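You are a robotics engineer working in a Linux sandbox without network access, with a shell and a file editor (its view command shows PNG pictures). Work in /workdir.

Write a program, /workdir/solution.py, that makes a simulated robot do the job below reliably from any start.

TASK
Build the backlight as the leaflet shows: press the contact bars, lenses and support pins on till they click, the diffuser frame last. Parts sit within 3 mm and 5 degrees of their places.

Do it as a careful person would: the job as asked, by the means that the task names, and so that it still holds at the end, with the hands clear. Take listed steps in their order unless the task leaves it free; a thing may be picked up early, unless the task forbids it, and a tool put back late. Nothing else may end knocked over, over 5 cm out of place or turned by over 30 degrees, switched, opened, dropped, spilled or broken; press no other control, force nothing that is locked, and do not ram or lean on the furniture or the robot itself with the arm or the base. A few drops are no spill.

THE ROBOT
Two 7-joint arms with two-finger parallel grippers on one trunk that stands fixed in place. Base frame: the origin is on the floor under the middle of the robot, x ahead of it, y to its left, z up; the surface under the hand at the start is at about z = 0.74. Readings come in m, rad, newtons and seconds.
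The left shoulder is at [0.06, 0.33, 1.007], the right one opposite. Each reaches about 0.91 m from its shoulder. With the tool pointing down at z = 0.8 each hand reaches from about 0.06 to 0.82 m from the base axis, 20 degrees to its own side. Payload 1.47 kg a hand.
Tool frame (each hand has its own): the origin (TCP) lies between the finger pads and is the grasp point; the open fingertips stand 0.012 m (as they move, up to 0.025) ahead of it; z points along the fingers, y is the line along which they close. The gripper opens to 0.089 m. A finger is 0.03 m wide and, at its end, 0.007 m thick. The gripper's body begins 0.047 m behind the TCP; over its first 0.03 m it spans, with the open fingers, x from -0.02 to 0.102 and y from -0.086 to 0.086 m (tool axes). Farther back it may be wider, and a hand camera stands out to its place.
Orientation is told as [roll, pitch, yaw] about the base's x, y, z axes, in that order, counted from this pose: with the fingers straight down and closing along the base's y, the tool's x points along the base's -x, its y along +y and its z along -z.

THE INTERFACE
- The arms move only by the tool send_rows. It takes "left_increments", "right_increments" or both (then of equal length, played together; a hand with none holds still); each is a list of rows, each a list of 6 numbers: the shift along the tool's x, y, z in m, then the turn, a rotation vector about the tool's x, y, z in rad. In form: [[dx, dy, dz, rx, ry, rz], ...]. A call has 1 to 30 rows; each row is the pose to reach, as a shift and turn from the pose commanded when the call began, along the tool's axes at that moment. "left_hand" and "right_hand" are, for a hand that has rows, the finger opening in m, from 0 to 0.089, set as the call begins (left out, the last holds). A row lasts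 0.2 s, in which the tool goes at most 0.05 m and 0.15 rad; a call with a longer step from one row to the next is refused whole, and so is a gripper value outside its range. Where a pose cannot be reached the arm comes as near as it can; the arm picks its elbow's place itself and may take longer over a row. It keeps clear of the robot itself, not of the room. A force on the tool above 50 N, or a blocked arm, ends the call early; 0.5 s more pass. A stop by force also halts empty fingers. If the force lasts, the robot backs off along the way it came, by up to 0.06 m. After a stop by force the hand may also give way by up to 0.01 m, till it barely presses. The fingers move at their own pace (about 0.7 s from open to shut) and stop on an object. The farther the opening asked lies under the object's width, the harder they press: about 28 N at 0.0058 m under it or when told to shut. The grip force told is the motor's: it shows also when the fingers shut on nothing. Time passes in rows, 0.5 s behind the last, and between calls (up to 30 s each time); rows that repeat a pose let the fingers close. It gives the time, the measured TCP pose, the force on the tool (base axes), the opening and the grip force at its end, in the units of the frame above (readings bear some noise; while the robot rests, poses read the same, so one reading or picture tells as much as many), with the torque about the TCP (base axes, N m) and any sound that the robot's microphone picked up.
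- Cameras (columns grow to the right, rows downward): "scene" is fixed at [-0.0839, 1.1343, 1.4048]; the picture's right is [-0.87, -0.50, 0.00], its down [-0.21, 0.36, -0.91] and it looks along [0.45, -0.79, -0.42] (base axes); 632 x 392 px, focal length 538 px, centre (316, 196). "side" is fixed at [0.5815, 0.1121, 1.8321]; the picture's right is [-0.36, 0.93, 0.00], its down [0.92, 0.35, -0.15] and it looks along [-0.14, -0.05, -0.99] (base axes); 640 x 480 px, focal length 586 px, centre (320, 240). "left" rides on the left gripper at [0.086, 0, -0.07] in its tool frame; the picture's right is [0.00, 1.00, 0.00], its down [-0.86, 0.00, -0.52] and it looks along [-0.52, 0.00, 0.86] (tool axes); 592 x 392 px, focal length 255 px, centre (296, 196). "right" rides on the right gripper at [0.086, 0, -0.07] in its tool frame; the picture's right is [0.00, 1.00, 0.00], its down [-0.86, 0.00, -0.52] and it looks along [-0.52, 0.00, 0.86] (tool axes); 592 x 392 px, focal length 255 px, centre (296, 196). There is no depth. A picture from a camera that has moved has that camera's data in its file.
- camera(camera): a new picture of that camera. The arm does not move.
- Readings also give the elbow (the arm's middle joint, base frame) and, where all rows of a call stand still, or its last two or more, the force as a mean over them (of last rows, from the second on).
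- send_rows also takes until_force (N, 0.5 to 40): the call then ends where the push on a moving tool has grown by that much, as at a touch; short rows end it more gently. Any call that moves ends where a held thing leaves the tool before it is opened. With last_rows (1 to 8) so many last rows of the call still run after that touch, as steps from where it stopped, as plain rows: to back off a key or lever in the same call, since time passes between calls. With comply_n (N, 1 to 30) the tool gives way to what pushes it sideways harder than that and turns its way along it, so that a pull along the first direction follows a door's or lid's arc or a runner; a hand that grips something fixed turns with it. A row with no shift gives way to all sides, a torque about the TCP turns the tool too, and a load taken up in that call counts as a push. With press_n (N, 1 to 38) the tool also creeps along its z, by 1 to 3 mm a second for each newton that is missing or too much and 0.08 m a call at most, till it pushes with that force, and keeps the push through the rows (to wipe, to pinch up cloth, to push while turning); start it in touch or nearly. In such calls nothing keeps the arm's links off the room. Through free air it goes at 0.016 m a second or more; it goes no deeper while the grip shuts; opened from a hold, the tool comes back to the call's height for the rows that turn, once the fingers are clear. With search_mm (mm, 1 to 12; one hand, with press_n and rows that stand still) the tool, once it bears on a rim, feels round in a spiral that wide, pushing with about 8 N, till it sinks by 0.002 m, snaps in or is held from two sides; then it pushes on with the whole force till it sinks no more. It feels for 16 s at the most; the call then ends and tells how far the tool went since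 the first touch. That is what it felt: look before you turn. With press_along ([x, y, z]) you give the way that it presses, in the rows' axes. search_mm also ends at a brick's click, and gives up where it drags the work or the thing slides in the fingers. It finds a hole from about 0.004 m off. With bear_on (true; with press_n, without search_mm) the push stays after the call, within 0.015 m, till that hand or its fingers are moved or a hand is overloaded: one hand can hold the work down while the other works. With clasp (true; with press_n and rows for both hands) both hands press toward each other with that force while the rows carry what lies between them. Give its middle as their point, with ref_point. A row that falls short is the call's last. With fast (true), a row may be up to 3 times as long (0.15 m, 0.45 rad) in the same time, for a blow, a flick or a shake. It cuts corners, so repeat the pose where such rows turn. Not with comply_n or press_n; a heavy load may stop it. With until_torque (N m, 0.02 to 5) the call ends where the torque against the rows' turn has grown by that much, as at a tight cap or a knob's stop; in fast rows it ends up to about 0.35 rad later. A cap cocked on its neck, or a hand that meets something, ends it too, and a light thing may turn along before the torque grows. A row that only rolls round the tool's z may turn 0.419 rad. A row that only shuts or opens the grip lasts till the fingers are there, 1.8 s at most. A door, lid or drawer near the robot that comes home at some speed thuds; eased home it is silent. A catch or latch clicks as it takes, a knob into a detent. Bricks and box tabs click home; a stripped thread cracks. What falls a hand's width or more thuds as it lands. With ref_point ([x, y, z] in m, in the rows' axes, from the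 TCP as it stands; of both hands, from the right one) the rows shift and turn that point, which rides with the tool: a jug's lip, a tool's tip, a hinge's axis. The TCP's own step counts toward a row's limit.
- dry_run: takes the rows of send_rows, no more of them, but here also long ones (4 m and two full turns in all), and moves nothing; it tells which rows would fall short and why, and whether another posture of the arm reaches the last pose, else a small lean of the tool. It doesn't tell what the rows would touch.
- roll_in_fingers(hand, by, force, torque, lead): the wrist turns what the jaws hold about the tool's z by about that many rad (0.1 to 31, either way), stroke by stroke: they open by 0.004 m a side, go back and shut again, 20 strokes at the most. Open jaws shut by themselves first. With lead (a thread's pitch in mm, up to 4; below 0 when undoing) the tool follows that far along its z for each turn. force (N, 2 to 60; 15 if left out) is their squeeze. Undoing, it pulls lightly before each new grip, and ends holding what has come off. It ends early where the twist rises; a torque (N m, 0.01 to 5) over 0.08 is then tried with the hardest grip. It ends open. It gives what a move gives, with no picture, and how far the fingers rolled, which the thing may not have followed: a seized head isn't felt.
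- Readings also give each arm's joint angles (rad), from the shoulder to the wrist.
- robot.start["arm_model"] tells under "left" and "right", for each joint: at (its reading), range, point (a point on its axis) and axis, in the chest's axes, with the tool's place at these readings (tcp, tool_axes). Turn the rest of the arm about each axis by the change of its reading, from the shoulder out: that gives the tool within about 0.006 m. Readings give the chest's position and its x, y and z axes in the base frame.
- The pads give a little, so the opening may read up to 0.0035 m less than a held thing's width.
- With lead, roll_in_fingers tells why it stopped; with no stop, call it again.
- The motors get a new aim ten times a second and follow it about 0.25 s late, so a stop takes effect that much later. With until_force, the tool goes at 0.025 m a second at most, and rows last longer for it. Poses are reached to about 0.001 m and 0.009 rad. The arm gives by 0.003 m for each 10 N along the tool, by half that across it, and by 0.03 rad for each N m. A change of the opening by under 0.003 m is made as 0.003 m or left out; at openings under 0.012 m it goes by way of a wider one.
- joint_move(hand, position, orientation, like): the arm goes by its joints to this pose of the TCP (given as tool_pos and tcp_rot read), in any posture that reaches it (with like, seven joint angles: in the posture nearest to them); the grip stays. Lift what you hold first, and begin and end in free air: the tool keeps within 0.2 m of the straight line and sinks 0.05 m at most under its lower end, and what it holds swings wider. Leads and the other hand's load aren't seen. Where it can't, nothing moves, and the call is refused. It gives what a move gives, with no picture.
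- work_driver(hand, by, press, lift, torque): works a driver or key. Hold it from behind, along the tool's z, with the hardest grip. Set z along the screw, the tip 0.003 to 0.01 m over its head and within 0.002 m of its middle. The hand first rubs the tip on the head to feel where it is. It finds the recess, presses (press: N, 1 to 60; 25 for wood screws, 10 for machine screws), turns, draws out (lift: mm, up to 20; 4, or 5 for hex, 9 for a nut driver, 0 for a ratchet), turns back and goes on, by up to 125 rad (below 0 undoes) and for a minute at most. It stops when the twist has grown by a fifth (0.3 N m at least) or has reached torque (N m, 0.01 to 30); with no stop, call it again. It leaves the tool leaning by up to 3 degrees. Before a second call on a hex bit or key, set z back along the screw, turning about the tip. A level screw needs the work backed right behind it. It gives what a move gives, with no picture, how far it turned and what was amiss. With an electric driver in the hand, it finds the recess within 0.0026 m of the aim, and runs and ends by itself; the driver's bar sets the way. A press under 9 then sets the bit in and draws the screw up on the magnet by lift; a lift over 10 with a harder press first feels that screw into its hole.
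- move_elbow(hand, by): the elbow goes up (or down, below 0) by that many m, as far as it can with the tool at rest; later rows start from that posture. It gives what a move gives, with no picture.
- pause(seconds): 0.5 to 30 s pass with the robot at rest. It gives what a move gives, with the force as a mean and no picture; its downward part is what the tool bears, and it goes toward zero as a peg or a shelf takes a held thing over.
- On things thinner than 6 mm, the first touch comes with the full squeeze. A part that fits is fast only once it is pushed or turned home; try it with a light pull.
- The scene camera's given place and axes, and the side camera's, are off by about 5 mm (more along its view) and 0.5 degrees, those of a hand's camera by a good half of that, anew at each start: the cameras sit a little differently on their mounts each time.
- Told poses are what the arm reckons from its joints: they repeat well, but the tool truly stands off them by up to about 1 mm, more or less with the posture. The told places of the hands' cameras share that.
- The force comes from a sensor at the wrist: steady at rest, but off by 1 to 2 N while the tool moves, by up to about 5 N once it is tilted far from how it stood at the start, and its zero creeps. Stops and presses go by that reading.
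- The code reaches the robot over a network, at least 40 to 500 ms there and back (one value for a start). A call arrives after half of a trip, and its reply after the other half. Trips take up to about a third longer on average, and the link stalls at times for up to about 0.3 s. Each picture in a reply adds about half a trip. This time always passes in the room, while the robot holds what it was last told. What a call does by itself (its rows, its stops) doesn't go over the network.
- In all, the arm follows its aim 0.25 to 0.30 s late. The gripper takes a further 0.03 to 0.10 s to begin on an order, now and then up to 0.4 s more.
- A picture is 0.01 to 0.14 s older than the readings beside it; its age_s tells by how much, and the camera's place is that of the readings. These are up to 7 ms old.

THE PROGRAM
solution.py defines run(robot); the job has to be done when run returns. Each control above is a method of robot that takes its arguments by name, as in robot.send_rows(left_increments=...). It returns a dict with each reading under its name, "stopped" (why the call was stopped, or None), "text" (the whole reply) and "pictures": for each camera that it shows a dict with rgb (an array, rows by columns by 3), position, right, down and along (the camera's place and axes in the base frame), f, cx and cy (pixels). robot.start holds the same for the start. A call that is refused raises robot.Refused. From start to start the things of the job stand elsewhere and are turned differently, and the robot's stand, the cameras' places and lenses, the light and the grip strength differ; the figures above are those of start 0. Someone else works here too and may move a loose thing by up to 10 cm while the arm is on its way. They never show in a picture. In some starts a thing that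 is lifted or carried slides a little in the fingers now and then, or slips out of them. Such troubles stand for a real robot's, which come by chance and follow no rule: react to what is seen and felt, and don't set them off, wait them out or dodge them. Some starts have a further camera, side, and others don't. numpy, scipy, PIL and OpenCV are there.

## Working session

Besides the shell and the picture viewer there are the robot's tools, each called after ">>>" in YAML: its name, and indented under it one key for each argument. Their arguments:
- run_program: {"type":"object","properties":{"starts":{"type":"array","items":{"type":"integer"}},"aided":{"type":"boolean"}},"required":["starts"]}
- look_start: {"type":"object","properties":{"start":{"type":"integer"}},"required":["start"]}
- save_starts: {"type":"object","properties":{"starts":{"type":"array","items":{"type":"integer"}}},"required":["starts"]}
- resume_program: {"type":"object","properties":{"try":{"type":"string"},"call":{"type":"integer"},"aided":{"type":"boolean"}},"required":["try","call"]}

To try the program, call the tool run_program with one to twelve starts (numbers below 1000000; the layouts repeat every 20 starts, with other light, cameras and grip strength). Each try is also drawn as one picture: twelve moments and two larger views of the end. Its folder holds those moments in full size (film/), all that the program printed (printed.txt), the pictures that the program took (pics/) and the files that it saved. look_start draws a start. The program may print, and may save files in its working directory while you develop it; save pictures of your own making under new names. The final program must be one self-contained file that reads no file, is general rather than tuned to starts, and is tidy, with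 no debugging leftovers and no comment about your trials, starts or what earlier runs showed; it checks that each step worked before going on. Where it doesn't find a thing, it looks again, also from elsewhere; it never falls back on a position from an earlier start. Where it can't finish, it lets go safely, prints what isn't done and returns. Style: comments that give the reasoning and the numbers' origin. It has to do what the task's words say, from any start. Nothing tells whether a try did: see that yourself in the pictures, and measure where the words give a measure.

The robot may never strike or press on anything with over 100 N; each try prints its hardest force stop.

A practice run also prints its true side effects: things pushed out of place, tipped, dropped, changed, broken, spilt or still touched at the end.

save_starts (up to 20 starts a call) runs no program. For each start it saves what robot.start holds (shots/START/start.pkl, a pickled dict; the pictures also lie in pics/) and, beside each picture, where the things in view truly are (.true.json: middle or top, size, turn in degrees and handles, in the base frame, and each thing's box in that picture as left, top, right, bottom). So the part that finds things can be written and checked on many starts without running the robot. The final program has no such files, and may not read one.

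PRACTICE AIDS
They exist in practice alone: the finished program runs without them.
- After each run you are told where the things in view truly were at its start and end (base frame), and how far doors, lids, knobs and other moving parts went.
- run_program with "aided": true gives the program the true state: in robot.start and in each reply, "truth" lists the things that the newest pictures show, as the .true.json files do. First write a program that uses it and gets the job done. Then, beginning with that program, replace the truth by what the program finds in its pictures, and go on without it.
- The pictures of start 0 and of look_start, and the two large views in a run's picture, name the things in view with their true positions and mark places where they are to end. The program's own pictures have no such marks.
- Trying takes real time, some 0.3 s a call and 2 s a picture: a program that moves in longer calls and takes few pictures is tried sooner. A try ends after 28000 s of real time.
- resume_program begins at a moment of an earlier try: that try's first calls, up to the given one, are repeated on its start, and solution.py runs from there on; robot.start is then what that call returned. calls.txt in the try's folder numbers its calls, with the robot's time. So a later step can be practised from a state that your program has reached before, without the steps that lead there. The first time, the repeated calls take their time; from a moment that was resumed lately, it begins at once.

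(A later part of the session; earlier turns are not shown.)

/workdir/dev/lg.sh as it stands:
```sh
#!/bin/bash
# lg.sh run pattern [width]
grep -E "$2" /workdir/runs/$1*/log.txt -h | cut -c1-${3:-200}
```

```bash
cd /workdir; cat parts/60_plans.py
```

```text
# ---------------------------------------------------------------- planning

# Height over a grip from which the hand looks once more and comes straight down.
HOVER = 0.04
# A part that leans less than this is taken as standing upright.
UPRIGHT = np.radians(12)
# Let go at up to this tilt, a part drops onto its underside: its centre of mass is well inside
# the rim, which it passes at 54 degrees for a pin and 65 for a lens.
RIGHTS_ITSELF = {PIN: np.radians(35), LENS: np.radians(55)}


def cheapest(options, *stages):
    """Best-first search. Options are pairs of a cost and a plan; each stage turns a plan into
    such pairs of an added cost and a fuller plan. Yields the finished plans, cheapest first."""
    order, heap = itertools.count(), []

    def push(base, depth, pairs):
        for cost, plan in pairs:
            if cost < np.inf:
                heapq.heappush(heap, (base + cost, next(order), depth, plan))

    push(0, 0, options)
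    while heap:
        cost, _, depth, plan = heapq.heappop(heap)
        if depth == len(stages):
            yield plan
        else:
            push(cost, depth + 1, stages[depth](plan))


def extended(plan, **more):
    return SimpleNamespace(**{**vars(plan), **more})


def crowding(obstacles, tool, opening):
    """Cost of how near the hand comes to things. The fingertips are meant to be 1 mm over the
    floor, so they are tested 3 mm higher, where only what stands beside them is nearer than 4."""
    hand = hand_boxes(opening)
    fingers = obstacles.room(shifted(tool, 3 * MM * UP), hand[:4], 4 * MM) / MM
    body = obstacles.room(tool, hand[4:], 12 * MM) / MM if fingers > 1 else 0
    return (4 - fingers) ** 2 + 0.3 * (12 - body) if body > 2.5 else np.inf


def in_view(tool, opening, points, obstacles):
    """Which points a hand camera would show with the tool at this pose."""
    camera = tool @ CAMERA
    local = carry(inverse(camera), points)
    # The picture reaches 1.16 and 0.77 to the sides of the camera's axis; its rim doesn't count.
    shown = (np.abs(local[:, :2]) < local[:, 2:] * [1.05, 0.68]).all(1)
    for cover in (Boxes([(tool, hand_boxes(opening, grow=3)[:8])]), obstacles):
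        if shown.any():
            shown[shown] = ~cover.hide(camera[:3, 3], points[shown])
    return shown


class Planner:
    """Chooses where to look from, how to grip a part and where to let it go."""

    def __init__(self, scene, arms):
        self.scene, self.arms = scene, arms

    def obstacles(self, but=None):
        return Boxes(self.scene.solids(but) + [(self.scene.pan.frame, ROOM)])

    def effort(self, arm, tool):
        """Cost of getting there: a second or so for each unit."""
        change = 2 * (distance(arm.aim, arm.rest) < 0.01)
        return arm.strain(tool) + change + 2 * distance(arm.aim, tool) + 0.3 * abs(arm.wind(tool) - arm.wind(arm.aim))

    def yaws(self, count):
        return heading(self.scene.pan.frame[:3, 0]) + np.arange(count) * 2 * np.pi / count

    # Where to look from

    def vantages(self, arms, target, reach, earlier=(), but=None):
        """Poses that show `target` from about `reach` away, if possible along a line 40 degrees
        off those of the earlier views."""
        obstacles = self.obstacles(but)
        probes = target + np.vstack([spokes(6) * 0.011 + 4 * MM * UP])

        def options():
            for arm, yaw, lean, far in itertools.product(arms, self.yaws(16), (0, 0.28, 0.55), (1, 1.25, 1.6)):
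                camera = pose(axes=attitude(yaw, lean)) @ CAMERA
                tool = pose(target - far * reach * camera[:3, 2] - camera[:3, 3], attitude(yaw, lean))
                tool = arm.pulled_in(tool, 0.615)
                line = target - carry(tool, CAMERA[:3, 3])
                alike = sum(max(0, 0.7 - angle_between(line, target - view.eye)) for view in earlier)
                flat = max(0, angle_between(line, -UP) - 0.6)
                cost = self.effort(arm, tool) + 6 * (np.linalg.norm(line) / reach - 1) + 2 * lean + 12 * (alike + flat)
                yield cost, SimpleNamespace(arm=arm, tool=tool)

        def clear(plan):
            if obstacles.room(plan.tool, hand_boxes(WIDE_OPEN), 0.02) >= 0.02:
                shown = in_view(plan.tool, WIDE_OPEN, probes, obstacles).mean()
                yield (10 * (1 - shown) if shown >= 0.5 else np.inf), plan

        return cheapest(options(), clear)

    def lookouts(self, spots, worth, earlier):
        """Poses that show the most worth of the given spots from near enough."""
        obstacles = self.obstacles()
        cover = Boxes(self.scene.fixed())
        places = grid(np.arange(-260, 221, 60), np.arange(-450, 481, 70), [0])

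        def options():
            for x, y, _ in places:
                eye = self.scene.at(x, y, 235)
                near = np.linalg.norm(spots - eye, axis=1) < SIGHT
                if worth[near].sum() < 1 or any(np.linalg.norm(eye - other) < 0.03 for other in earlier):
                    continue
                for arm, yaw in itertools.product(self.arms, self.yaws(8)):
                    tool = pose(eye - attitude(yaw) @ CAMERA[:3, 3], attitude(yaw))
                    # The gain is first taken to be all that is near, and corrected when it matters.
                    yield (self.effort(arm, tool) - 8 * np.log(worth[near].sum()),
                           SimpleNamespace(arm=arm, tool=tool, near=near))

        def gain(plan):
            if obstacles.room(plan.tool, hand_boxes(WIDE_OPEN), 0.02) >= 0.02:
                shown = worth[plan.near][in_view(plan.tool, WIDE_OPEN, spots[plan.near], cover)].sum()
                yield (8 * np.log(worth[plan.near].sum() / shown) if shown >= 1 else np.inf), plan

        return cheapest(options(), gain)

    # How to grip

    def holds(self, part):
        """Ways to have a part between the pads: cost, heading of the closing line, width, and
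        the line along which the pads bear on it."""
        shape = part.shape
        line = carry(part.frame, np.outer(np.linspace(*shape.wall, 15), UP))
        if shape is FRAME:
            return [(0, heading(part.frame[:3, 0]), shape.width, line + s * 0.0702 * part.frame[:3, 0]) for s in SIDES]
        if not shape.round:
            return [(0, heading(part.frame[:3, 0]), shape.width, line)]
        if abs(part.axis[2]) > np.cos(UPRIGHT):
            return [(0, yaw, shape.width, line) for yaw in self.yaws(24)[:12]]
        ways = [(0, heading(part.axis) + np.pi / 2, shape.width, line)]
        if shape is PIN and abs(part.axis[2]) < 0.1:
            # End to end, for a pin that lies along a wall.
            length = shape.corners[:, 2].max()
            line = carry(part.frame, length / 2 * UP) + np.outer(np.linspace(-2, 2, 15) * MM, UP)
            ways.append((6, heading(part.axis), length, line))
        return ways

    def grips(self, part):
        """Grips with the part up to 13.5 mm off the middle of the pads, to get by a wall or to
        tip it over the fingers' edge, and with a lean, which reaches farther."""
        shape = part.shape
        offsets = (0, 4, -4, 7.5, -7.5, 11, -11, 13.5, -13.5) if shape.round else (0,)
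        for cost, across, width, line in self.holds(part):
            middle, tip, length = line.mean(0), fingertip(width), np.linalg.norm(line[-1] - line[0])
            low = max(part.bottom + shape.tips, self.scene.floor(middle[None])[0] + MM)
            for side, offset, lean in itertools.product(SIDES, offsets, (0, 6, -6, 12, -12, 20, -20)):
                axes = attitude(across + side * np.pi / 2, np.radians(lean))
                # The lower corner of the fingertips comes to the height `low`.
                depth = tip + (middle[2] - low - axes[2, 0] * offset * MM - abs(axes[2, 0]) * 15 * MM) / axes[2, 2]
                tool = pose(middle - axes @ [offset * MM, 0, depth], axes)
                # The pads end 1.7 mm before the fingertips; their sides' last 2.5 mm don't count.
                x, _, z = carry(inverse(tool), line).T
                bearing = np.mean((np.abs(x) < 12.5 * MM) & (z < tip - 1.7 * MM)) * length / MM
                if bearing < (0 if shape is STRIP else 1.2):
                    continue
                style = cost + abs(lean) / 5 + 0.12 * abs(offset) + 3 * max(0, 2.5 - bearing)
                for arm in self.arms:
                    yield (style + arm.strain(tool) + arm.strain(shifted(tool, HOVER * UP)) / 10
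                           + (distance(arm.aim, arm.rest) < 0.01),
                           SimpleNamespace(arm=arm, part=part, grip=tool, width=width, low=low, lean=np.radians(lean),
                                           hold=inverse(tool) @ part.frame, style=(arm.name, cost, offset, lean)))

    # Where to let go

    def free_spots(self, obstacles):
        """Three places on the board with room round them, near the rails if possible: both
        arms reach there."""
        spots = grid([-160, -125], np.arange(-300, 301, 30), [0])
        room = obstacles.gaps(np.array([self.scene.at(x, y, 8) for x, y, _ in spots]))
        crowded = [sum(np.linalg.norm((thing.middle - self.scene.at(x, y))[:2]) < 0.05 for thing in self.scene.loose)
                   for x, y, _ in spots]
        near_rail = np.abs(np.abs(spots[:, 1]) - RAIL_Y) < 35
        order = np.argsort(np.abs(spots[:, 1]) + 1000 * (np.array(crowded) + near_rail + (room < 7 * MM)))
        return [self.scene.at(*spots[k]) for k in order[:4]]

    @staticmethod
    def over(plan, axes, spot):
        """The pose with these axes at which the held part touches the floor at `spot`."""
        part = Thing(plan.part.shape, pose(axes=axes) @ plan.hold)
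        return pose(spot - np.r_[part.middle[:2], part.bottom], axes)

    def seatings(self, plan, seat):
        for yaw in self.yaws(24 if seat.shape.round else 2) - self.yaws(1):
            target = self.scene.placed(seat).frame @ pose(axes=turn(yaw * UP))
            yield 0, target @ inverse(plan.hold)

    def standings(self, plan, spots):
        """The hand leans till the part is so near upright that it drops onto its underside.
        It can lean 60 degrees with the camera up, and 30 with it down."""
        for lean in np.radians([-30, -15, 0, 15, 30, 45, 60]):
            tilt = angle_between(attitude(0, lean) @ plan.hold[:3, 2], UP)
            if tilt < RIGHTS_ITSELF[plan.part.shape]:
                for spot, yaw in itertools.product(spots, self.yaws(12)):
                    yield 4 * tilt + abs(lean), self.over(plan, attitude(yaw, lean), spot)

    def proppings(self, plan):
        """A lens on its back can't be turned far enough in one grip. It is turned by 65 degrees
        and leant against a rail, dome first, its middle 6 mm from it; a push then tips it over."""
        for rail, side, x in itertools.product(SIDES, SIDES, (-155, -130)):
            axes = attitude(self.yaws(1)[0] + side * np.pi / 2, np.radians(65))
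            yield (rail == side), self.over(plan, axes, self.scene.at(x, rail * RAIL_Y + side * (3 + 6)))

    def relays(self, plan, spots):
        """The part is put down as it lies, where either arm can take it in any way. One that
        lies on its side is turned so that the next grip finds the wrist well off its stops."""
        for spot, yaw in itertools.product(spots, self.yaws(12)):
            tool = self.over(plan, attitude(yaw, plan.lean), spot)
            axis, cost = tool[:3, :3] @ plan.hold[:3, 2], 0
            if abs(axis[2]) < np.cos(UPRIGHT):
                cost = abs(plan.arm.wind(pose(tool[:3, 3], attitude(heading(-axis)))) - 2.5)
            yield cost, tool

    def releases(self, seat, obstacles):
        """The stages of the search that give a grip its release."""
        spots = self.free_spots(obstacles)

        def purposes(plan):
            part = plan.part
            if part.tilt < UPRIGHT:
                yield (0 if seat else np.inf), extended(plan, purpose="seat", poses=self.seatings(plan, seat))
            elif part.shape.round:
                yield 0, extended(plan, purpose="stand", poses=self.standings(plan, spots))
                if part.shape is LENS and part.tilt > np.pi - UPRIGHT:
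                    yield 0, extended(plan, purpose="prop", poses=self.proppings(plan))
            yield 14, extended(plan, purpose="relay", poses=self.relays(plan, spots))

        def poses(plan):
            for cost, tool in plan.poses:
                cost += plan.arm.strain(tool) + 0.1 * abs(plan.arm.wind(tool) - plan.arm.wind(plan.grip))
                yield cost, extended(plan, release=tool)

        def room(plan):
            cost = crowding(obstacles, plan.release, plan.width + 6 * MM)
            if plan.purpose == "relay" and cost < np.inf:
                lifted = shifted(plan.release @ plan.hold, 6 * MM * UP)
                cost += 0 if obstacles.room(lifted, plan.part.shape.boxes, 5 * MM) >= 5 * MM else np.inf
            yield cost, plan

        return purposes, poses, room

    def transfers(self, part, seat):
        """Plans that take the part to its seat, or a step nearer to it; the best first."""
        obstacles, tried = self.obstacles(but=part), {}

        def room(plan):
            hidden = not in_view(shifted(plan.grip, HOVER * UP), WIDE_OPEN, part.middle[None] + 5 * MM * UP, obstacles)[0]
            for slack, cost in ((9 * MM, 0), (5 * MM, 3)):
                cost += crowding(obstacles, plan.grip, plan.width + slack) + 2 * (hidden and part.shape.round)
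                yield cost, extended(plan, opening=plan.width + slack)

        def fresh(plan):
            # Grips that differ only in yaw have the same releases, so a few of them will do.
            tried[plan.style] = tried.get(plan.style, 0) + 1
            yield (0 if tried[plan.style] <= 4 else np.inf), plan

        return cheapest(self.grips(part), room, fresh, *self.releases(seat, obstacles))
```

```bash
cd /workdir; cat parts/70_job.py; cat dev/tail.py
```

```text
# ---------------------------------------------------------------- the job

# Height over its seat at which a held part is measured; the posts are 13 mm high.
SEAT_HOVER = 0.02
# Height over its seat at which a part that is off its place first meets something.
FIRST_TOUCH = {STRIP: 13 * MM, BAR: 11 * MM, LENS: 2.5 * MM, PIN: 5.5 * MM, FRAME: 8 * MM}


class Job:
    def __init__(self, robot):
        readings = dict(robot.start)
        self.arms = [Arm(robot, readings, name) for name in ("right", "left")]
        self.scene = Scene()
        self.planner = Planner(self.scene, self.arms)
        self.lookouts = []  # where the camera has stood since the search last began afresh

    # Getting about

    def fly(self, arm, goal, opening, postures=None):
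        """Takes the empty hand to a pose, while the other one waits out of the way. False if
        it can't get there."""
        obstacles = self.planner.obstacles()
        for posture in postures or arm.postures(goal, obstacles):
            way = arm.flight(goal, posture, obstacles, self.scene.pan.frame[2, 3])
            if way is None:
                continue
            up, across, down = way
            for other in self.arms:
                if other is not arm and goal is not arm.rest:
                    self.park(other)
            if up:
                arm.follow(up)
            if arm.swing_to(*across):
                arm.follow(down, opening)
                return True
        return False

    def park(self, arm):
        if distance(arm.aim, arm.rest) > 0.01:
            self.fly(arm, arm.rest, WIDE_OPEN)

    def bring(self, arm, goal):
        """Takes the held part to a pose."""
        rows = arm.route(arm.aim, goal, self.planner.obstacles(), arm.width, arm.held)
        if rows is None:
            raise Setback("there is no free way")
        arm.follow(rows)

    def visit(self, plans):
        """Goes to the first of the planned viewpoints that its arm reaches; gives that arm."""
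        for plan in itertools.islice(plans, 25):
            if self.fly(plan.arm, plan.tool, WIDE_OPEN):
                return plan.arm
        return None

    # Looking

    def get_ready(self):
        """Finds the pan and the leaflet and calibrates both hand cameras."""
        scene = self.scene
        for arm in self.arms[::-1]:
            arm.swing_to(arm.rest, next(arm.postures(arm.rest)))
        first, overview = self.survey()
        scene.find_leaflet([overview])
        views = self.calibrate(first)
        overview.camera = overview.tool @ first.mount
        scene.find_leaflet(views + [overview])
        for arm in self.arms:
            if arm is not first:
                views += self.calibrate(arm)
        scene.begin_search()
        for view in views:
            scene.take_in(view)

    def survey(self):
        """Looks for the pan from 0.38 m over the table, where a picture takes in the whole bench."""
        for y, arm in itertools.product((0.1, 0.25), self.arms):
            goal = pose((0.34, arm.side * y, 1.06), attitude(arm.side * 0.4))
            if arm.swing_to(goal, next(arm.postures(goal))):
                arm.follow([goal, goal])
                view = arm.look()
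                centre_on_fingers([view])
                if self.scene.find_pan(view):
                    return arm, view
                arm.swing_to(arm.rest, next(arm.postures(arm.rest)))
        raise GiveUp("the pan isn't to be seen")

    def calibrate(self, arm):
        """Views from all round tell the camera's error from the pan's place."""
        scene, views = self.scene, []
        while len(views) < 4 and self.visit(self.planner.vantages([arm], scene.at(-60, 0, 25), 0.22, views)):
            views.append(arm.look())
        centre_on_fingers(views)
        settle(scene.pan, views, 0.01, freedom(3, 3, 3, yaw=1), heights=np.arange(-10, 11, 2) * MM)
        for view in views:
            scene.find_long(view, STRIP)
        targets = [scene.pan] + [thing for thing in scene.loose if thing.shape is STRIP]
        fit([(thing, freedom(3, 3, 3, yaw=1)) for thing in targets], views, [scene.pan.solid],
            mount_freedom=freedom(2, 2, 2, 0.4, 0.4, 0.4), reaches=(5, 4, 3, 2, 2))
        if len(views) < 2 or support(scene.pan, views) < FOUND:
            raise GiveUp(f"the {arm.name} camera can't be calibrated")
        arm.mount = inverse(views[0].tool) @ views[0].camera
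        return views

    def look_over(self, around=None):
        """Looks at the most promising part of the bench that hasn't been seen yet."""
        spots, worth = self.scene.unseen(around)
        arm = self.visit(self.planner.lookouts(spots, worth, self.lookouts))
        if arm:
            view = arm.look()
            self.lookouts.append(view.eye)
            self.scene.take_in(view)
        return arm is not None

    def inspect(self, thing):
        """Looks closely at a thing that was sighted, a small one from two sides. Gives what is
        really there, or None."""
        scene, views = self.scene, []
        reach = 0.15 if thing.shape.round else 0.28 if thing.shape is FRAME else 0.19
        target = thing.middle + (0 if thing.shape.round else 8 * MM) * UP
        for _ in range(2 if thing.shape.round else 1):
            arm = self.visit(self.planner.vantages(self.arms, target, reach, views, but=thing))
            if arm:
                views.append(arm.look())
        scene.forget(thing)
        found = scene.confirm(thing, views) if views else None
        for view in views:
            scene.take_in(view)
        if found is None:
            scene.doubt(thing.middle)
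        return found

    def find(self, shape):
        """A loose part of this shape, freshly inspected."""
        scene = self.scene
        # Strips come in front of the pan, lenses and pins to its right, the rest to its left.
        usual = scene.at(-140, 0) if shape is STRIP else scene.at(0, -250) if shape.round else scene.at(-60, 280)
        for _ in range(2):
            for _ in range(25):
                sighted = scene.candidates(shape)
                if sighted:
                    part = self.inspect(sighted[0])
                    if part and part.shape is shape:
                        return part
                elif not self.look_over(usual):
                    break
            scene.begin_search()
        return None

    # Handling

    def choose(self, part, seat):
        """The best plan for a part whose whole way the joints can go. The hand is then over it."""
        obstacles, refusals = self.planner.obstacles(but=part), 0
        for plan in itertools.islice(self.planner.transfers(part, seat), 600):
            arm, above = plan.arm, shifted(plan.grip, HOVER * UP)
            postures = list(arm.postures(above, obstacles))
            onward = postures and arm.route(above, shifted(plan.release, SEAT_HOVER * UP), obstacles, plan.width,
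                                            Thing(part.shape, plan.hold))
            if not onward:
                continue
            rows = [plan.grip, above] + onward + [plan.release]
            postures = [angles for angles in postures if arm.linkage.trace(angles, rows, obstacles) is not None]
            if postures:
                if self.fly(arm, above, plan.opening, postures) and arm.reaches([plan.grip] * 3 + rows + [plan.release]):
                    return plan
                refusals += 1
                if refusals > 12:
                    break
        return None

    def pick(self, plan):
        arm, part, scene = plan.arm, plan.part, self.scene
        # It may have been moved while the arm was on its way.
        if not scene.refit(part, arm.look()):
            scene.forget(part)
            scene.doubt(part.middle)
            raise Setback(f"the {part.shape.name} is no longer where it was")
        grip = part.frame @ inverse(plan.hold)
        grip[2, 3] = plan.grip[2, 3]
        arm.align(shifted(grip, 0.025 * UP))
        # Heights from the arm's joints are off by up to 1.5 mm, so the floor is felt for.
        tips = carry(grip, np.vstack([corners_of(finger) for finger in hand_boxes(plan.opening)[:2]]))
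        floor = part.bottom + 10.5 * MM if part.shape is FRAME else scene.floor(tips).max()
        spare = plan.low - floor
        feel = spare < 2.6 * MM
        touched = arm.lower(0.025 + spare * feel, 3 * MM * feel)
        error = arm.tool[2, 3] - (grip[2, 3] - spare) if touched else 0
        if touched and (error > 2.8 * MM or not feel):
            arm.rise(HOVER)
            part.seen = False
            raise Setback(f"the fingers met something {error / MM:.0f} mm over the floor")
        if touched:
            arm.move(shifted(arm.aim, spare * UP))
        elif feel:
            arm.move(shifted(arm.aim, (3 * MM + spare) * UP))
        arm.grip(0)
        scene.forget(part)
        if not plan.width - 3.5 * MM < arm.opening < plan.width + 1.5 * MM:
            closed = arm.opening
            arm.grip(plan.opening)
            arm.rise(HOVER)
            scene.remember(Thing(part.shape, part.frame))
            raise Setback(f"the fingers closed to {closed / MM:.1f} mm on the {part.shape.name}")
        # Closing has centred the part between the pads and squared it to them.
        moved = inverse(arm.tool) @ shifted(grip, error * UP) @ plan.hold
        arm.held = Thing(part.shape, shifted(plan.hold, (moved[:3, 3] - plan.hold[:3, 3]) * [1, 0, 1]))
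        arm.width = arm.opening
        arm.rise(HOVER)

    def check_hold(self, arm):
        if arm.opening < arm.width - 3 * MM:
            raise Setback(f"the {arm.held.shape.name} has slipped out")

    def let_go(self, arm):
        """Opens and backs out along the fingers."""
        part = arm.load
        arm.grip(arm.width + 7 * MM)
        arm.held = None
        arm.move(shifted(arm.aim, 0.012 * UP - 0.022 * arm.aim[:3, 2]), step=0.012)
        return part

    def set_down(self, plan):
        """Puts the held part on the board: to stand it up, turn it over or take it anew."""
        arm, scene = plan.arm, self.scene
        self.bring(arm, shifted(plan.release, SEAT_HOVER * UP))
        self.check_hold(arm)
        arm.align(shifted(plan.release @ plan.hold @ inverse(arm.held.frame), 0.012 * UP), arm.held.middle)
        arm.lower(0.012, 5 * MM, force=2)
        part = self.let_go(arm)
        if plan.purpose == "prop":
            self.tip_over(arm, part)
        scene.remember(Thing(part.shape, part.frame if plan.purpose == "relay" else pose(
            np.r_[part.middle[:2], part.bottom])))
        scene.loose[-1].fresh = True

    def tip_over(self, arm, lens):
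        """The shut fingers pass over the rail and push the top of the leaning lens, 17 mm high,
        on over its rim."""
        toward = unit(lens.axis * [1, 1, 0])
        axes = attitude(heading(-toward))
        start = np.r_[lens.middle[:2], lens.bottom + 13.5 * MM + fingertip(0)] + 0.032 * toward
        if not self.fly(arm, pose(start + 0.03 * UP, axes), 0):
            return
        arm.move(pose(start, axes), step=0.012)
        arm.move(pose(start - 0.029 * toward + 2 * MM * UP, axes), step=0.012)
        arm.rise(HOVER)

    def aim_at(self, arm, seat):
        """The tool pose that seats the held part, from one picture of both it and the pan."""
        view = arm.look()
        if not self.scene.track_pan(view, [arm.load.solid]):
            raise Setback("the pan isn't where it was")
        part = arm.load
        score = self.scene.fit_held(part, view)
        if score > 0.35:
            arm.held.frame = inverse(arm.tool) @ part.frame
        part, target = arm.load, self.scene.placed(seat)
        level = turn(swing(part.axis, target.axis))
        if not part.shape.round:
            spin = heading(target.frame[:3, 1]) - heading(level @ part.frame[:3, 1])
            level = turn(((spin + np.pi / 2) % np.pi - np.pi / 2) * UP) @ level
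        return pose(target.frame[:3, 3], level @ part.frame[:3, :3]) @ inverse(arm.held.frame)

    def insert(self, plan, seat):
        """Lowers the held part onto its seat and, but for a strip, presses it till it clicks."""
        arm, shape = plan.arm, seat.shape
        self.bring(arm, shifted(plan.release, SEAT_HOVER * UP))
        for attempt, force in enumerate((20, 20, 28, 28)):
            self.check_hold(arm)
            goal, free = self.aim_at(arm, seat), arm.force
            arm.align(shifted(goal, (FIRST_TOUCH[shape] + 4 * MM) * UP), arm.held.frame[:3, 3])
            arm.lower(4 * MM, FIRST_TOUCH[shape] + 4 * MM)
            height = arm.tool[2, 3] - goal[2, 3]
            if shape in (STRIP, FRAME):
                if height < 3.5 * MM:
                    return
            elif shape.round or height < 5 * MM:
                if arm.press(force, search=4 if shape.round and attempt % 2 else None):
                    return
                # No click was heard: a light pull tells whether it holds all the same.
                arm.move(shifted(arm.aim, 2 * MM * UP))
                if free[2] - arm.force[2] > 1.5:
                    arm.move(shifted(arm.aim, -2 * MM * UP))
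                    return
            arm.move(shifted(goal, SEAT_HOVER * UP), step=0.01)
        raise Setback(f"the {shape.name} doesn't go home")

    def press_frame(self, arm, seat):
        pass

    def fill(self, seat):
        """One round of work on a seat. Tells whether the seat is filled now."""
        part = self.find(seat.shape)
        if part is None:
            raise GiveUp(f"no {seat.shape.name} is to be found")
        plan = self.choose(part, seat)
        if plan is None:
            part.trouble += 1
            # What seems to be in the way may have been sighted wrongly.
            for other in list(self.scene.loose):
                if not other.seen and Boxes([other.solid]).gaps(part.middle[None])[0] < 0.07:
                    self.inspect(other)
            raise Setback(f"no grip fits the {part.shape.name} where it lies")
        self.pick(plan)
        if plan.purpose != "seat":
            self.set_down(plan)
            return False
        self.insert(plan, seat)
        self.let_go(plan.arm)
        self.scene.seated.append(seat)
        plan.arm.rise(0.03)
        self.check_seat(plan.arm, seat)
        return True

    def check_seat(self, arm, seat):
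        view = arm.look()
        self.scene.track_pan(view)

    def recover(self):
        """After a setback: a part that is still held is put down, one that is lost is looked
        for under the hand, and the hands come up into free air."""
        for arm in self.arms:
            if arm.held and arm.opening < arm.width - 3 * MM:
                place, arm.held = arm.load.middle, None
                self.scene.doubt(place)
                arm.rise(0.03)
                self.look_over(place)
            elif arm.held:
                arm.rise(0.03)
                plan = SimpleNamespace(arm=arm, part=arm.load, hold=arm.held.frame, grip=arm.aim, width=arm.width,
                                       lean=np.arcsin(arm.aim[2, 0]))
                for plan in itertools.islice(cheapest([(0, plan)], *self.planner.releases(None, self.planner.obstacles())), 1):
                    self.set_down(plan)

    def build(self):
        self.get_ready()
        for seat in SEATS:
            for _ in range(10):
                try:
                    if self.fill(seat):
                        break
                except Setback as setback:
                    print(f"Setback: {setback}.")
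                    self.recover()
            else:
                raise GiveUp(f"the {seat.shape.name} can't be fitted")


class GiveUp(Exception):
    """The job can't be finished."""


def run(robot):
    job = Job(robot)
    try:
        job.build()
        print("The backlight is built.")
    except (GiveUp, Setback) as reason:
        print(f"Not done: {reason}.")
    for arm in job.arms:
        job.park(arm)


# ================= dev tail
import pickle as _pk, time as _time, traceback as _tb, json as _json
_run = run
_T = {'truth': None, 'pic': 0, 'call': 0, 't': 0}
def _r(a, k=1): return np.round(np.asarray(a) * 1000, k).tolist()
def _desc(T): return f"{T.shape.name.split()[-1]} {_r(T.middle)} t{np.degrees(T.tilt):.0f} h{np.degrees(heading(T.axis if T.shape.round and 0.1<T.tilt<3 else T.frame[:3,0])):.1f}"
def _true(T):
    if not _T['truth']: return ''
    key = {STRIP: 'strip', BAR: 'bar', LENS: 'lens', PIN: 'pin', FRAME: 'frame', PAN: 'pan'}[T.shape]
    ts = [t for t in _T['truth'] if t['name'].endswith(('lens', 'pin') if T.shape.round else key)]
    if not ts: return ' TRUE none'
    c = carry(T.frame, {STRIP: 2, BAR: 5.5, LENS: 4.5, PIN: 8.75, FRAME: 11, PAN: 14}[T.shape] * MM * UP)
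    t = min(ts, key=lambda t: np.linalg.norm(t['centre'] - c))
    return f" TRUE {t['name'].split()[-1]} err{_r(c - t['centre'])} t{t['tilt']} y{t['yaw']}"
import builtins as _b
_L = []
def _log(*a): _L.append(f"[{_T['call']} p{_T['pic']} {_T['t']:.0f}s] " + ' '.join(map(str, a)))
def print(*a): _log(*a); _b.print(_L[-1][:150] if 'Traceback' not in _L[-1] else _L[-1][-700:])
class _Rec:
    def __init__(s, robot):
        s.r, s.start, s.Refused, s.log = robot, robot.start, robot.Refused, []
        s.keep('start', {}, robot.start)
    def keep(s, name, args, rep):
        d = {k: v for k, v in rep.items() if k != 'pictures' and (k != 'truth' or name in ('camera', 'start'))}
        d['text'] = '\n'.join(t for t in d['text'].split('\n') if not t.startswith(('left_', 'right_', 'chest', 'truth')))
        d['pictures'] = {c: dict(p, rgb=_T['pic']) for c, p in rep.get('pictures', {}).items() if name == 'camera'}
        s.log.append((name, args, d))
    def __getattr__(s, name):
        def call(**args):
            try: rep = getattr(s.r, name)(**args)
            except s.Refused as e:
                s.log.append((name, args, str(e))); _log('REFUSED', name, e); raise
            s.keep(name, args, rep); _T['call'] += 1; _T['t'] = rep.get('t', _T['t'])
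            if name == 'camera': _T['pic'] += 1; _T['truth'] = rep.get('truth')
            x = ' | '.join(t for t in rep['text'].split('\n') if t and not t.startswith(('t:', 'left_', 'right_', 'chest', 'left joints', 'right joints', 'truth', 'head pan')))
            if name != 'camera' and x and 'every row is in reach' not in x:
                h = 'left' if 'left_increments' in args or args.get('hand') == 'left' else 'right'
                if 'until_force' in args and rep['stopped'] and '|' not in x: x = 'touch'
                _log('   ', name, {k: v for k, v in args.items() if k in ('press_n', 'search_mm')} or '', x[:130 if name == 'dry_run' else 230], _r(rep.get(h + '_tool_pos', 0)), rep.get(h + '_force'))
            return rep
        return call
def _wrap(cls, name, after=None, before=None):
    f = getattr(cls, name)
    def g(*a, **k):
        if before: before(*a, **k)
        t0 = _time.process_time(); r = f(*a, **k); _T[name] = _T.get(name, 0) + _time.process_time() - t0
        if after: after(r, *a, **k)
        return r
    setattr(cls, name, g)
def _tw(F, k=1): return np.round(np.r_[F[:3, 3] * 1000, np.degrees(Rotation.from_matrix(F[:3, :3]).as_rotvec())], k).tolist()
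def _yl(F): return f"{_r(F[:3,3],0)} yaw{np.degrees(heading(F[:3,1]))-90:.0f} lean{np.degrees(np.arcsin(F[2,0])):.0f}"
_wrap(Job, 'calibrate', lambda r, j, arm, *a: _log('calib', arm.name, _tw(inverse(CAMERA) @ arm.mount, 2), 'pan', _tw(j.scene.pan.frame), _true(j.scene.pan)))
_wrap(Job, 'get_ready', lambda r, j: _log('leaflet', _tw(inverse(j.scene.pan.frame) @ j.scene.leaflet.frame), j.scene.leaflet.shape is LEAFLET))
_wrap(Scene, 'confirm', lambda r, s, t, v: _log('confirm', _desc(t), '->', r and f'{_desc(r)} s{r.score:.2f}', _true(r or t)))
_wrap(Scene, 'refit', lambda r, s, p, v: _log('  refit', r, _desc(p), _true(p)))
_wrap(Scene, 'fit_held', lambda r, s, p, v: _log('  held', f's{r:.2f}', _tw(inverse(v.tool) @ p.frame), _true(p), 'pan', _tw(s.pan.frame)))
_wrap(Scene, 'take_in')
_wrap(Job, 'look_over', lambda r, j, *a: _log('look_over', r, [_desc(t) + f' s{t.score:.2f}' for t in j.scene.loose if not t.seen]))
_wrap(Job, 'choose', lambda p, j, part, seat: _log('  plan', p and f"{p.arm.name} {p.purpose} {p.style[1:]} open{p.opening*1000:.0f} grip {_yl(p.grip)} release {_yl(p.release)}"))
_wrap(Job, 'pick', lambda r, j, p: _log('  picked', _tw(p.arm.held.frame), 'w', p.arm.opening))
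_wrap(Arm, 'lower', None, lambda a, *x, **k: a.held and _log('  lower from', _tw(a.load.frame)[:3]))
_wrap(Job, 'check_seat', lambda r, j, arm, seat: _log('SEATED', _desc(j.scene.placed(seat)), _true(j.scene.placed(seat))))
def run(robot):
    rec = _Rec(robot)
    try: _run(rec)
    except Exception: print(_tb.format_exc())
    finally:
        _log('cpu', {k: round(v) for k, v in _T.items() if isinstance(v, float)}, round(_time.process_time()))
        if type(robot).__name__ != 'Replay': open('rec.pkl', 'wb').write(__import__('zlib').compress(_pk.dumps(rec.log))); open('log.txt', 'w').write('\n'.join(_L) + '\n')
```

```bash
cd /workdir; cat dev/lab.py; ls runs/016_start50 runs/016_start50/film
```

```text
import glob,pickle,sys,time,json,os
exec(''.join(open(f).read() for f in sorted(glob.glob('/workdir/parts/*.py'))))
np.set_printoptions(precision=2,suppress=True,linewidth=160)
R0=np.diag([-1.,1,-1])
def told(P): return pose(P['position'],turn(rotation_vector(np.column_stack([P['right'],P['down'],P['along']]))))
def load(f): return pickle.load(open(f,'rb'))
def oldview(f,mount=np.eye(4),h='right'):
    P=load(f); s=P['state']; tool=pose(s[h+'_tool_pos'],Rotation.from_euler('xyz',s[h+'_tcp_rot']).as_matrix()@R0)
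    v=View(P,tool,inverse(tool)@told(P)@mount,s[h+'_grip_width']); v.truth=P.get('truth'); v.name=f[-12:-4]; return v
def from_truth(t):
    sh={'led strip':STRIP,'contact bar':BAR,'led lens':LENS,'support pin':PIN,'diffuser frame':FRAME,'backlight pan':PAN}.get(t['name'])
    if sh is None: return None
    hz={STRIP:2,BAR:5.5,LENS:4.5,PIN:8.75,FRAME:11,PAN:14}[sh]*MM; a=np.radians(t['yaw'])
    R=turn([0,0,a+(0 if sh is BAR or sh.round else np.pi/2)])
    if t['tilt'] and sh.round: R=R@turn([0,np.radians(t['tilt']),0])
    return Thing(sh,pose(np.array(t['centre'])-hz*R[:,2],R))
def overlay(v,things,cover=(),sc=2,crop=None,boxes=(),shaded=False,gamma=.7):
    im=cv2.resize(v.rgb,None,fx=sc,fy=sc,interpolation=cv2.INTER_CUBIC); im=(np.clip(im/255,0,1)**gamma*255).astype('uint8')[:,:,::-1].copy()
    S=lambda p:tuple(np.round(((p+.5)*sc-.5)*16).astype(int))
    for t in things:
        p,n,l=v.edges(t,cover,shaded)
        if not len(p): continue
        o,c=v.match(p,n,l,2)
        for q,oo,cc in zip(v.project(p),o,c): cv2.circle(im,S(q),12,(0,255,0) if abs(oo)<.7 and cc>.4 else (0,0,255),-1,cv2.LINE_AA,4)
    for F,B in boxes:
        for b in B:
            c=carry(F,corners_of(b))
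            for i in range(8):
                for j in(1,2,4):
                    if not i&j:
                        L=np.linspace(c[i],c[i|j],20); L=L[v.local(L)[:,2]>.02]
                        if len(L)>1: cv2.line(im,S(v.project(L[0])),S(v.project(L[-1])),(255,0,255),1,cv2.LINE_AA,4)
    if crop is not None:
        (u,w),r=v.project(np.array(crop[0])),crop[1]; im=cv2.getRectSubPix(im,(2*r*sc,2*r*sc),(float(u*sc),float(w*sc)))
    cv2.putText(im,getattr(v,'name',''),(3,12),0,.45,(0,255,255),1)
    return im
def save(ims,n,f='/workdir/pics/m.png'):
    h=max(i.shape[0] for i in ims); w=max(i.shape[1] for i in ims)
    W=np.zeros((h*((len(ims)+n-1)//n),w*n,3),np.uint8)
    for k,i in enumerate(ims): W[k//n*h:k//n*h+i.shape[0],k%n*w:k%n*w+i.shape[1]]=i
    cv2.imwrite(f,W)
def tw(F): return np.r_[F[:3,3]*1000,np.degrees(Rotation.from_matrix(F[:3,:3]).as_rotvec())]
def rundir(r): return sorted(glob.glob(f'/workdir/runs/{r}*'))[0] if not os.path.isdir(r) else r
import zlib
def picfiles(r): return sorted((f for f in glob.glob(rundir(r)+'/pics/*.png') if not os.path.basename(f).startswith('000_')),key=lambda f:int(os.path.basename(f).split('_')[0]))
def loadrec(r): return pickle.loads(zlib.decompress(open(rundir(r)+'/rec.pkl','rb').read()))
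def decode(rep,r):
    rep=dict(rep); rep['pictures']={c:dict(p,rgb=cv2.imread(picfiles(r)[p['rgb']])[:,:,::-1].copy()) for c,p in rep['pictures'].items()}; return rep
def jsonviews(r):
    out=[]
    for f in picfiles(r):
        P=json.load(open(f[:-3]+'json')); P['rgb']=cv2.imread(f)[:,:,::-1].copy(); v=View(P,told(P)@inverse(CAMERA),CAMERA,.088); v.name=f'p{len(out)+1}'; out.append(v)
    return out
class recviews:
    """all pictures of a try, made on demand; index = picture number - 1"""
    def __init__(s,r,mounts={}):
        R={}; s.items=[]; s.r=r; s.mounts=mounts; s.files=picfiles(r)
        for name,args,rep in loadrec(r):
            if isinstance(rep,str): continue
            R.update(rep)
            if name=='camera':
                h=args['camera']; s.items.append((h,pose(R[h+'_tool_pos'],Rotation.from_euler('xyz',R[h+'_tcp_rot']).as_matrix()@R0),R[h+'_grip_width'],rep))
    def __len__(s): return len(s.items)
    def __getitem__(s,k):
        if isinstance(k,slice): return [s[i] for i in range(len(s))[k]]
        h,tool,w,rep=s.items[k]; P=rep['pictures'][h]; P=dict(P,rgb=cv2.imread(s.files[P['rgb']])[:,:,::-1].copy())
        v=View(P,tool,(inverse(tool)@told(P) if os.path.basename(rundir(s.r))<'015' else CAMERA)@s.mounts.get(h,np.eye(4)),w)
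        v.truth=rep.get('truth'); v.h=h; v.w=w; v.name=f'p{k+1}'; return v
class End(BaseException): pass
class Replay:
    replay=True
    class Refused(Exception): pass
    def __init__(s,r,stop=10**9): s.log=loadrec(r); s.start=s.log[0][2]; s.k=1; s.r=r; s.stop=stop
    def __getattr__(s,name):
        def call(**a):
            if s.k>=len(s.log) or s.k>s.stop: raise End('end')
            n,args,rep=s.log[s.k]
            if n!=name: raise End(f'diverged at {s.k}: {name} vs {n}')
            s.k+=1
            if isinstance(rep,str): raise s.Refused(rep)
            return decode(rep,s.r)
        return call
def replay(r,stop=10**9,patch=None):
    """runs the try's own solution.py on its recorded replies; gives its namespace, with the job as J"""
    N={'__name__':'x'}; exec(open(rundir(r)+'/solution.py').read(),N); N['_wrap'](N['Job'],'__init__',lambda _,j,*a:N.update(J=j))
    if patch: patch(N)
    try: N['run'](Replay(r,stop))
    except End as e: print(e)
    return N
def mounts_of(r):
    M={}
    for l in open(rundir(r)+'/log.txt'):
        m=re.search(r'calib (\w+) (\[.*?\]) pan (\[.*?\])',l)
        if m:
            t,p=np.array(eval(m[2])),np.array(eval(m[3])); M[m[1]]=pose(t[:3]*MM,turn(np.radians(t[3:]))); M['pan']=pose(p[:3]*MM,turn(np.radians(p[3:])))
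    return M
runs/016_start50:
calls.txt
film
film.png
log.txt
pics
printed.txt
rec.pkl
solution.py

runs/016_start50/film:
00_0s.png
01_20s.png
02_46s.png
03_84s.png
04_101s.png
05_119s.png
06_136s.png
07_161s.png
08_194s.png
09_230s.png
10_276s.png
11_326s.png
```

View /workdir/start0/pics/000_side.png

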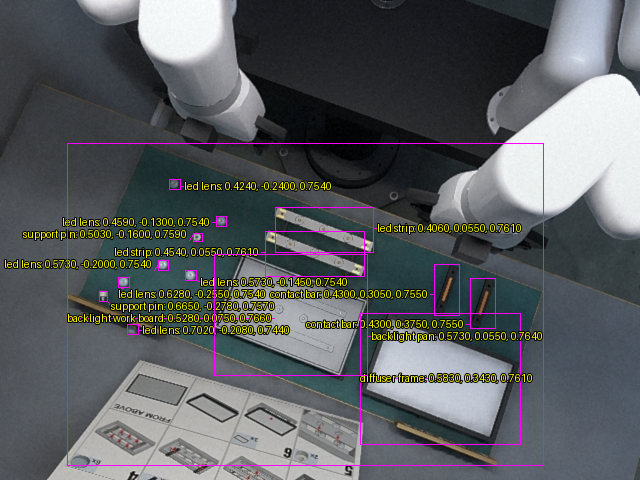

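```bash
cd /workdir; dev/lg.sh 016_start50 'confirm|look_over|Setback|Not done|SEATED|plan|calib' 170 | head -50
```

```text
[17 p5 24s] calib right [1.59, 1.84, -1.66, 0.11, 0.03, -0.02] pan [473.8, -94.9, 750.2, 0.0, 0.0, -0.0]  TRUE pan err[0.8, 0.1, 0.2] t0 y-90.0
[31 p9 50s] calib left [-1.53, -0.75, 3.65, 0.17, -0.06, -0.1] pan [472.8, -94.5, 749.3, 0.0, 0.0, 0.0]  TRUE pan err[-0.2, 0.5, -0.7] t0 y-90.0
[34 p10 72s] confirm strip [354.5, -94.6, 760.7] t0 h-0.0 -> strip [354.1, -94.3, 760.3] t0 h0.0 s0.85  TRUE strip err[0.1, 0.7, 0.3] t0 y-90.0
[37 p10 80s]   plan left seat (0, 0, 0) open27 grip [354.0, -94.0, 781.0] yaw-270 lean0 release [506.0, -95.0, 781.0] yaw-270 lean0
[50 p13 99s] SEATED strip [505.4, -94.1, 760.4] t0 h0.1  TRUE strip err[-0.6, -0.1, -0.6] t0 y-90.0
[54 p14 104s] confirm strip [353.8, -94.6, 760.0] t0 h0.0 -> None  TRUE strip err[47.8, 0.4, 0.0] t0 y-90.0
[57 p15 108s] confirm strip [353.8, -94.6, 760.0] t0 h0.0 -> None  TRUE strip err[47.8, 0.4, 0.0] t0 y-90.0
[60 p16 112s] confirm strip [306.8, -95.5, 760.8] t0 h0.1 -> strip [305.8, -94.9, 760.5] t0 h-0.0 s0.82  TRUE strip err[-0.2, 0.1, 0.5] t0 y-90.0
[63 p16 117s]   plan left seat (0, 0, 0) open27 grip [306.0, -95.0, 781.0] yaw90 lean0 release [439.0, -94.0, 781.0] yaw-270 lean0
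[80 p19 140s] SEATED strip [439.9, -94.0, 760.4] t0 h-0.0  TRUE strip err[-0.1, -0.0, -0.6] t0 y-90.0
[84 p20 147s] look_over True ['strip [305.8, -94.6, 760.0] t0 h0.1 s0.86', 'strip [305.8, -94.6, 760.0] t0 h0.1 s0.90', 'strip [305.8, -94.6, 760.0] t0 h0.1 s0.69', 'stri
[87 p21 152s] look_over True ['strip [305.8, -94.6, 760.0] t0 h0.1 s0.86', 'strip [305.8, -94.6, 760.0] t0 h0.1 s0.90', 'strip [305.8, -94.6, 760.0] t0 h0.1 s0.69', 'stri
[92 p22 162s] look_over True ['strip [305.8, -94.6, 760.0] t0 h0.1 s0.86', 'strip [305.8, -94.6, 760.0] t0 h0.1 s0.90', 'strip [305.8, -94.6, 760.0] t0 h0.1 s0.69', 'stri
[95 p23 169s] look_over True ['strip [305.8, -94.6, 760.0] t0 h0.1 s0.86', 'strip [305.8, -94.6, 760.0] t0 h0.1 s0.90', 'strip [305.8, -94.6, 760.0] t0 h0.1 s0.69', 'stri
[98 p24 176s] look_over True ['strip [305.8, -94.6, 760.0] t0 h0.1 s0.86', 'strip [305.8, -94.6, 760.0] t0 h0.1 s0.90', 'strip [305.8, -94.6, 760.0] t0 h0.1 s0.69', 'stri
[101 p25 180s] confirm bar [330.9, 154.8, 756.6] t0 h-90.0 -> bar [330.5, 155.1, 756.1] t0 h-90.0 s0.71  TRUE bar err[0.5, 0.1, 1.1] t0 y-90.0
[105 p25 187s]   plan right seat (0, 0, 0) open25 grip [330.0, 155.0, 777.0] yaw-180 lean0 release [473.0, -11.0, 788.0] yaw-180 lean0
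[121 p28 212s] SEATED bar [472.7, -13.0, 767.7] t0 h89.9  TRUE bar err[0.7, 0.0, 0.7] t0 y-90.0
[125 p29 218s] look_over True ['strip [305.8, -94.6, 760.0] t0 h0.1 s0.86', 'strip [305.8, -94.6, 760.0] t0 h0.1 s0.90', 'strip [305.8, -94.6, 760.0] t0 h0.1 s0.69', 'str
[128 p30 224s] look_over True ['strip [305.8, -94.6, 760.0] t0 h0.1 s0.86', 'strip [305.8, -94.6, 760.0] t0 h0.1 s0.90', 'strip [305.8, -94.6, 760.0] t0 h0.1 s0.69', 'str
[131 p31 230s] look_over True ['strip [305.8, -94.6, 760.0] t0 h0.1 s0.86', 'strip [305.8, -94.6, 760.0] t0 h0.1 s0.90', 'strip [305.8, -94.6, 760.0] t0 h0.1 s0.69', 'str
[136 p32 240s] look_over True ['strip [305.8, -94.6, 760.0] t0 h0.1 s0.86', 'strip [305.8, -94.6, 760.0] t0 h0.1 s0.90', 'strip [305.8, -94.6, 760.0] t0 h0.1 s0.69', 'str
[136 p32 240s] look_over False ['strip [305.8, -94.6, 760.0] t0 h0.1 s0.86', 'strip [305.8, -94.6, 760.0] t0 h0.1 s0.90', 'strip [305.8, -94.6, 760.0] t0 h0.1 s0.69', 'st
[139 p33 244s] look_over True ['strip [305.8, -94.6, 760.0] t0 h0.1 s0.86', 'strip [305.8, -94.6, 760.0] t0 h0.1 s0.90', 'strip [305.8, -94.6, 760.0] t0 h0.1 s0.69', 'str
[142 p34 251s] look_over True ['strip [305.8, -94.6, 760.0] t0 h0.1 s0.86', 'strip [305.8, -94.6, 760.0] t0 h0.1 s0.90', 'strip [305.8, -94.6, 760.0] t0 h0.1 s0.69', 'str
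[145 p35 258s] look_over True ['strip [305.8, -94.6, 760.0] t0 h0.1 s0.86', 'strip [305.8, -94.6, 760.0] t0 h0.1 s0.90', 'strip [305.8, -94.6, 760.0] t0 h0.1 s0.69', 'str
[148 p36 264s] look_over True ['strip [305.8, -94.6, 760.0] t0 h0.1 s0.86', 'strip [305.8, -94.6, 760.0] t0 h0.1 s0.90', 'strip [305.8, -94.6, 760.0] t0 h0.1 s0.69', 'str
[151 p37 269s] look_over True ['pin [404.2, -311.5, 753.8] t0 h0.0 s0.80', 'pin [435.5, -288.5, 753.8] t0 h0.0 s0.66', 'lens [473.3, -296.0, 753.8] t0 h0.0 s0.77', 'frame
[156 p38 280s] look_over True ['pin [404.2, -311.5, 753.8] t0 h0.0 s0.80', 'pin [435.5, -288.5, 753.8] t0 h0.0 s0.66', 'lens [473.3, -296.0, 753.8] t0 h0.0 s0.77', 'frame
[161 p39 287s] look_over True ['pin [404.2, -311.5, 753.8] t0 h0.0 s0.80', 'pin [435.5, -288.5, 753.8] t0 h0.0 s0.66', 'lens [473.3, -296.0, 753.8] t0 h0.0 s0.77', 'frame
[164 p40 293s] look_over True ['pin [404.2, -311.5, 753.8] t0 h0.0 s0.80', 'pin [435.5, -288.5, 753.8] t0 h0.0 s0.66', 'lens [473.3, -296.0, 753.8] t0 h0.0 s0.77', 'frame
[169 p41 301s] look_over True ['pin [404.2, -311.5, 753.8] t0 h0.0 s0.80', 'pin [435.5, -288.5, 753.8] t0 h0.0 s0.66', 'lens [473.3, -296.0, 753.8] t0 h0.0 s0.77', 'frame
[172 p42 306s] look_over True ['pin [404.2, -311.5, 753.8] t0 h0.0 s0.80', 'pin [435.5, -288.5, 753.8] t0 h0.0 s0.66', 'lens [473.3, -296.0, 753.8] t0 h0.0 s0.77', 'frame
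[175 p43 311s] look_over True ['pin [404.2, -311.5, 753.8] t0 h0.0 s0.80', 'pin [435.5, -288.5, 753.8] t0 h0.0 s0.66', 'lens [473.3, -296.0, 753.8] t0 h0.0 s0.77', 'frame
[178 p44 317s] look_over True ['pin [404.2, -311.5, 753.8] t0 h0.0 s0.80', 'pin [435.5, -288.5, 753.8] t0 h0.0 s0.66', 'lens [473.3, -296.0, 753.8] t0 h0.0 s0.77', 'frame
[178 p44 317s] look_over False ['pin [404.2, -311.5, 753.8] t0 h0.0 s0.80', 'pin [435.5, -288.5, 753.8] t0 h0.0 s0.66', 'lens [473.3, -296.0, 753.8] t0 h0.0 s0.77', 'fram
[178 p44 317s] Not done: no contact bar is to be found.
[180 p44 326s] cpu {'t': 326, 'calibrate': 5, 'take_in': 58, 'get_ready': 25, 'confirm': 0, 'choose': 0, 'refit': 0, 'lower': 0, 'pick': 0, 'fit_held': 0, 'check_seat': 0
```

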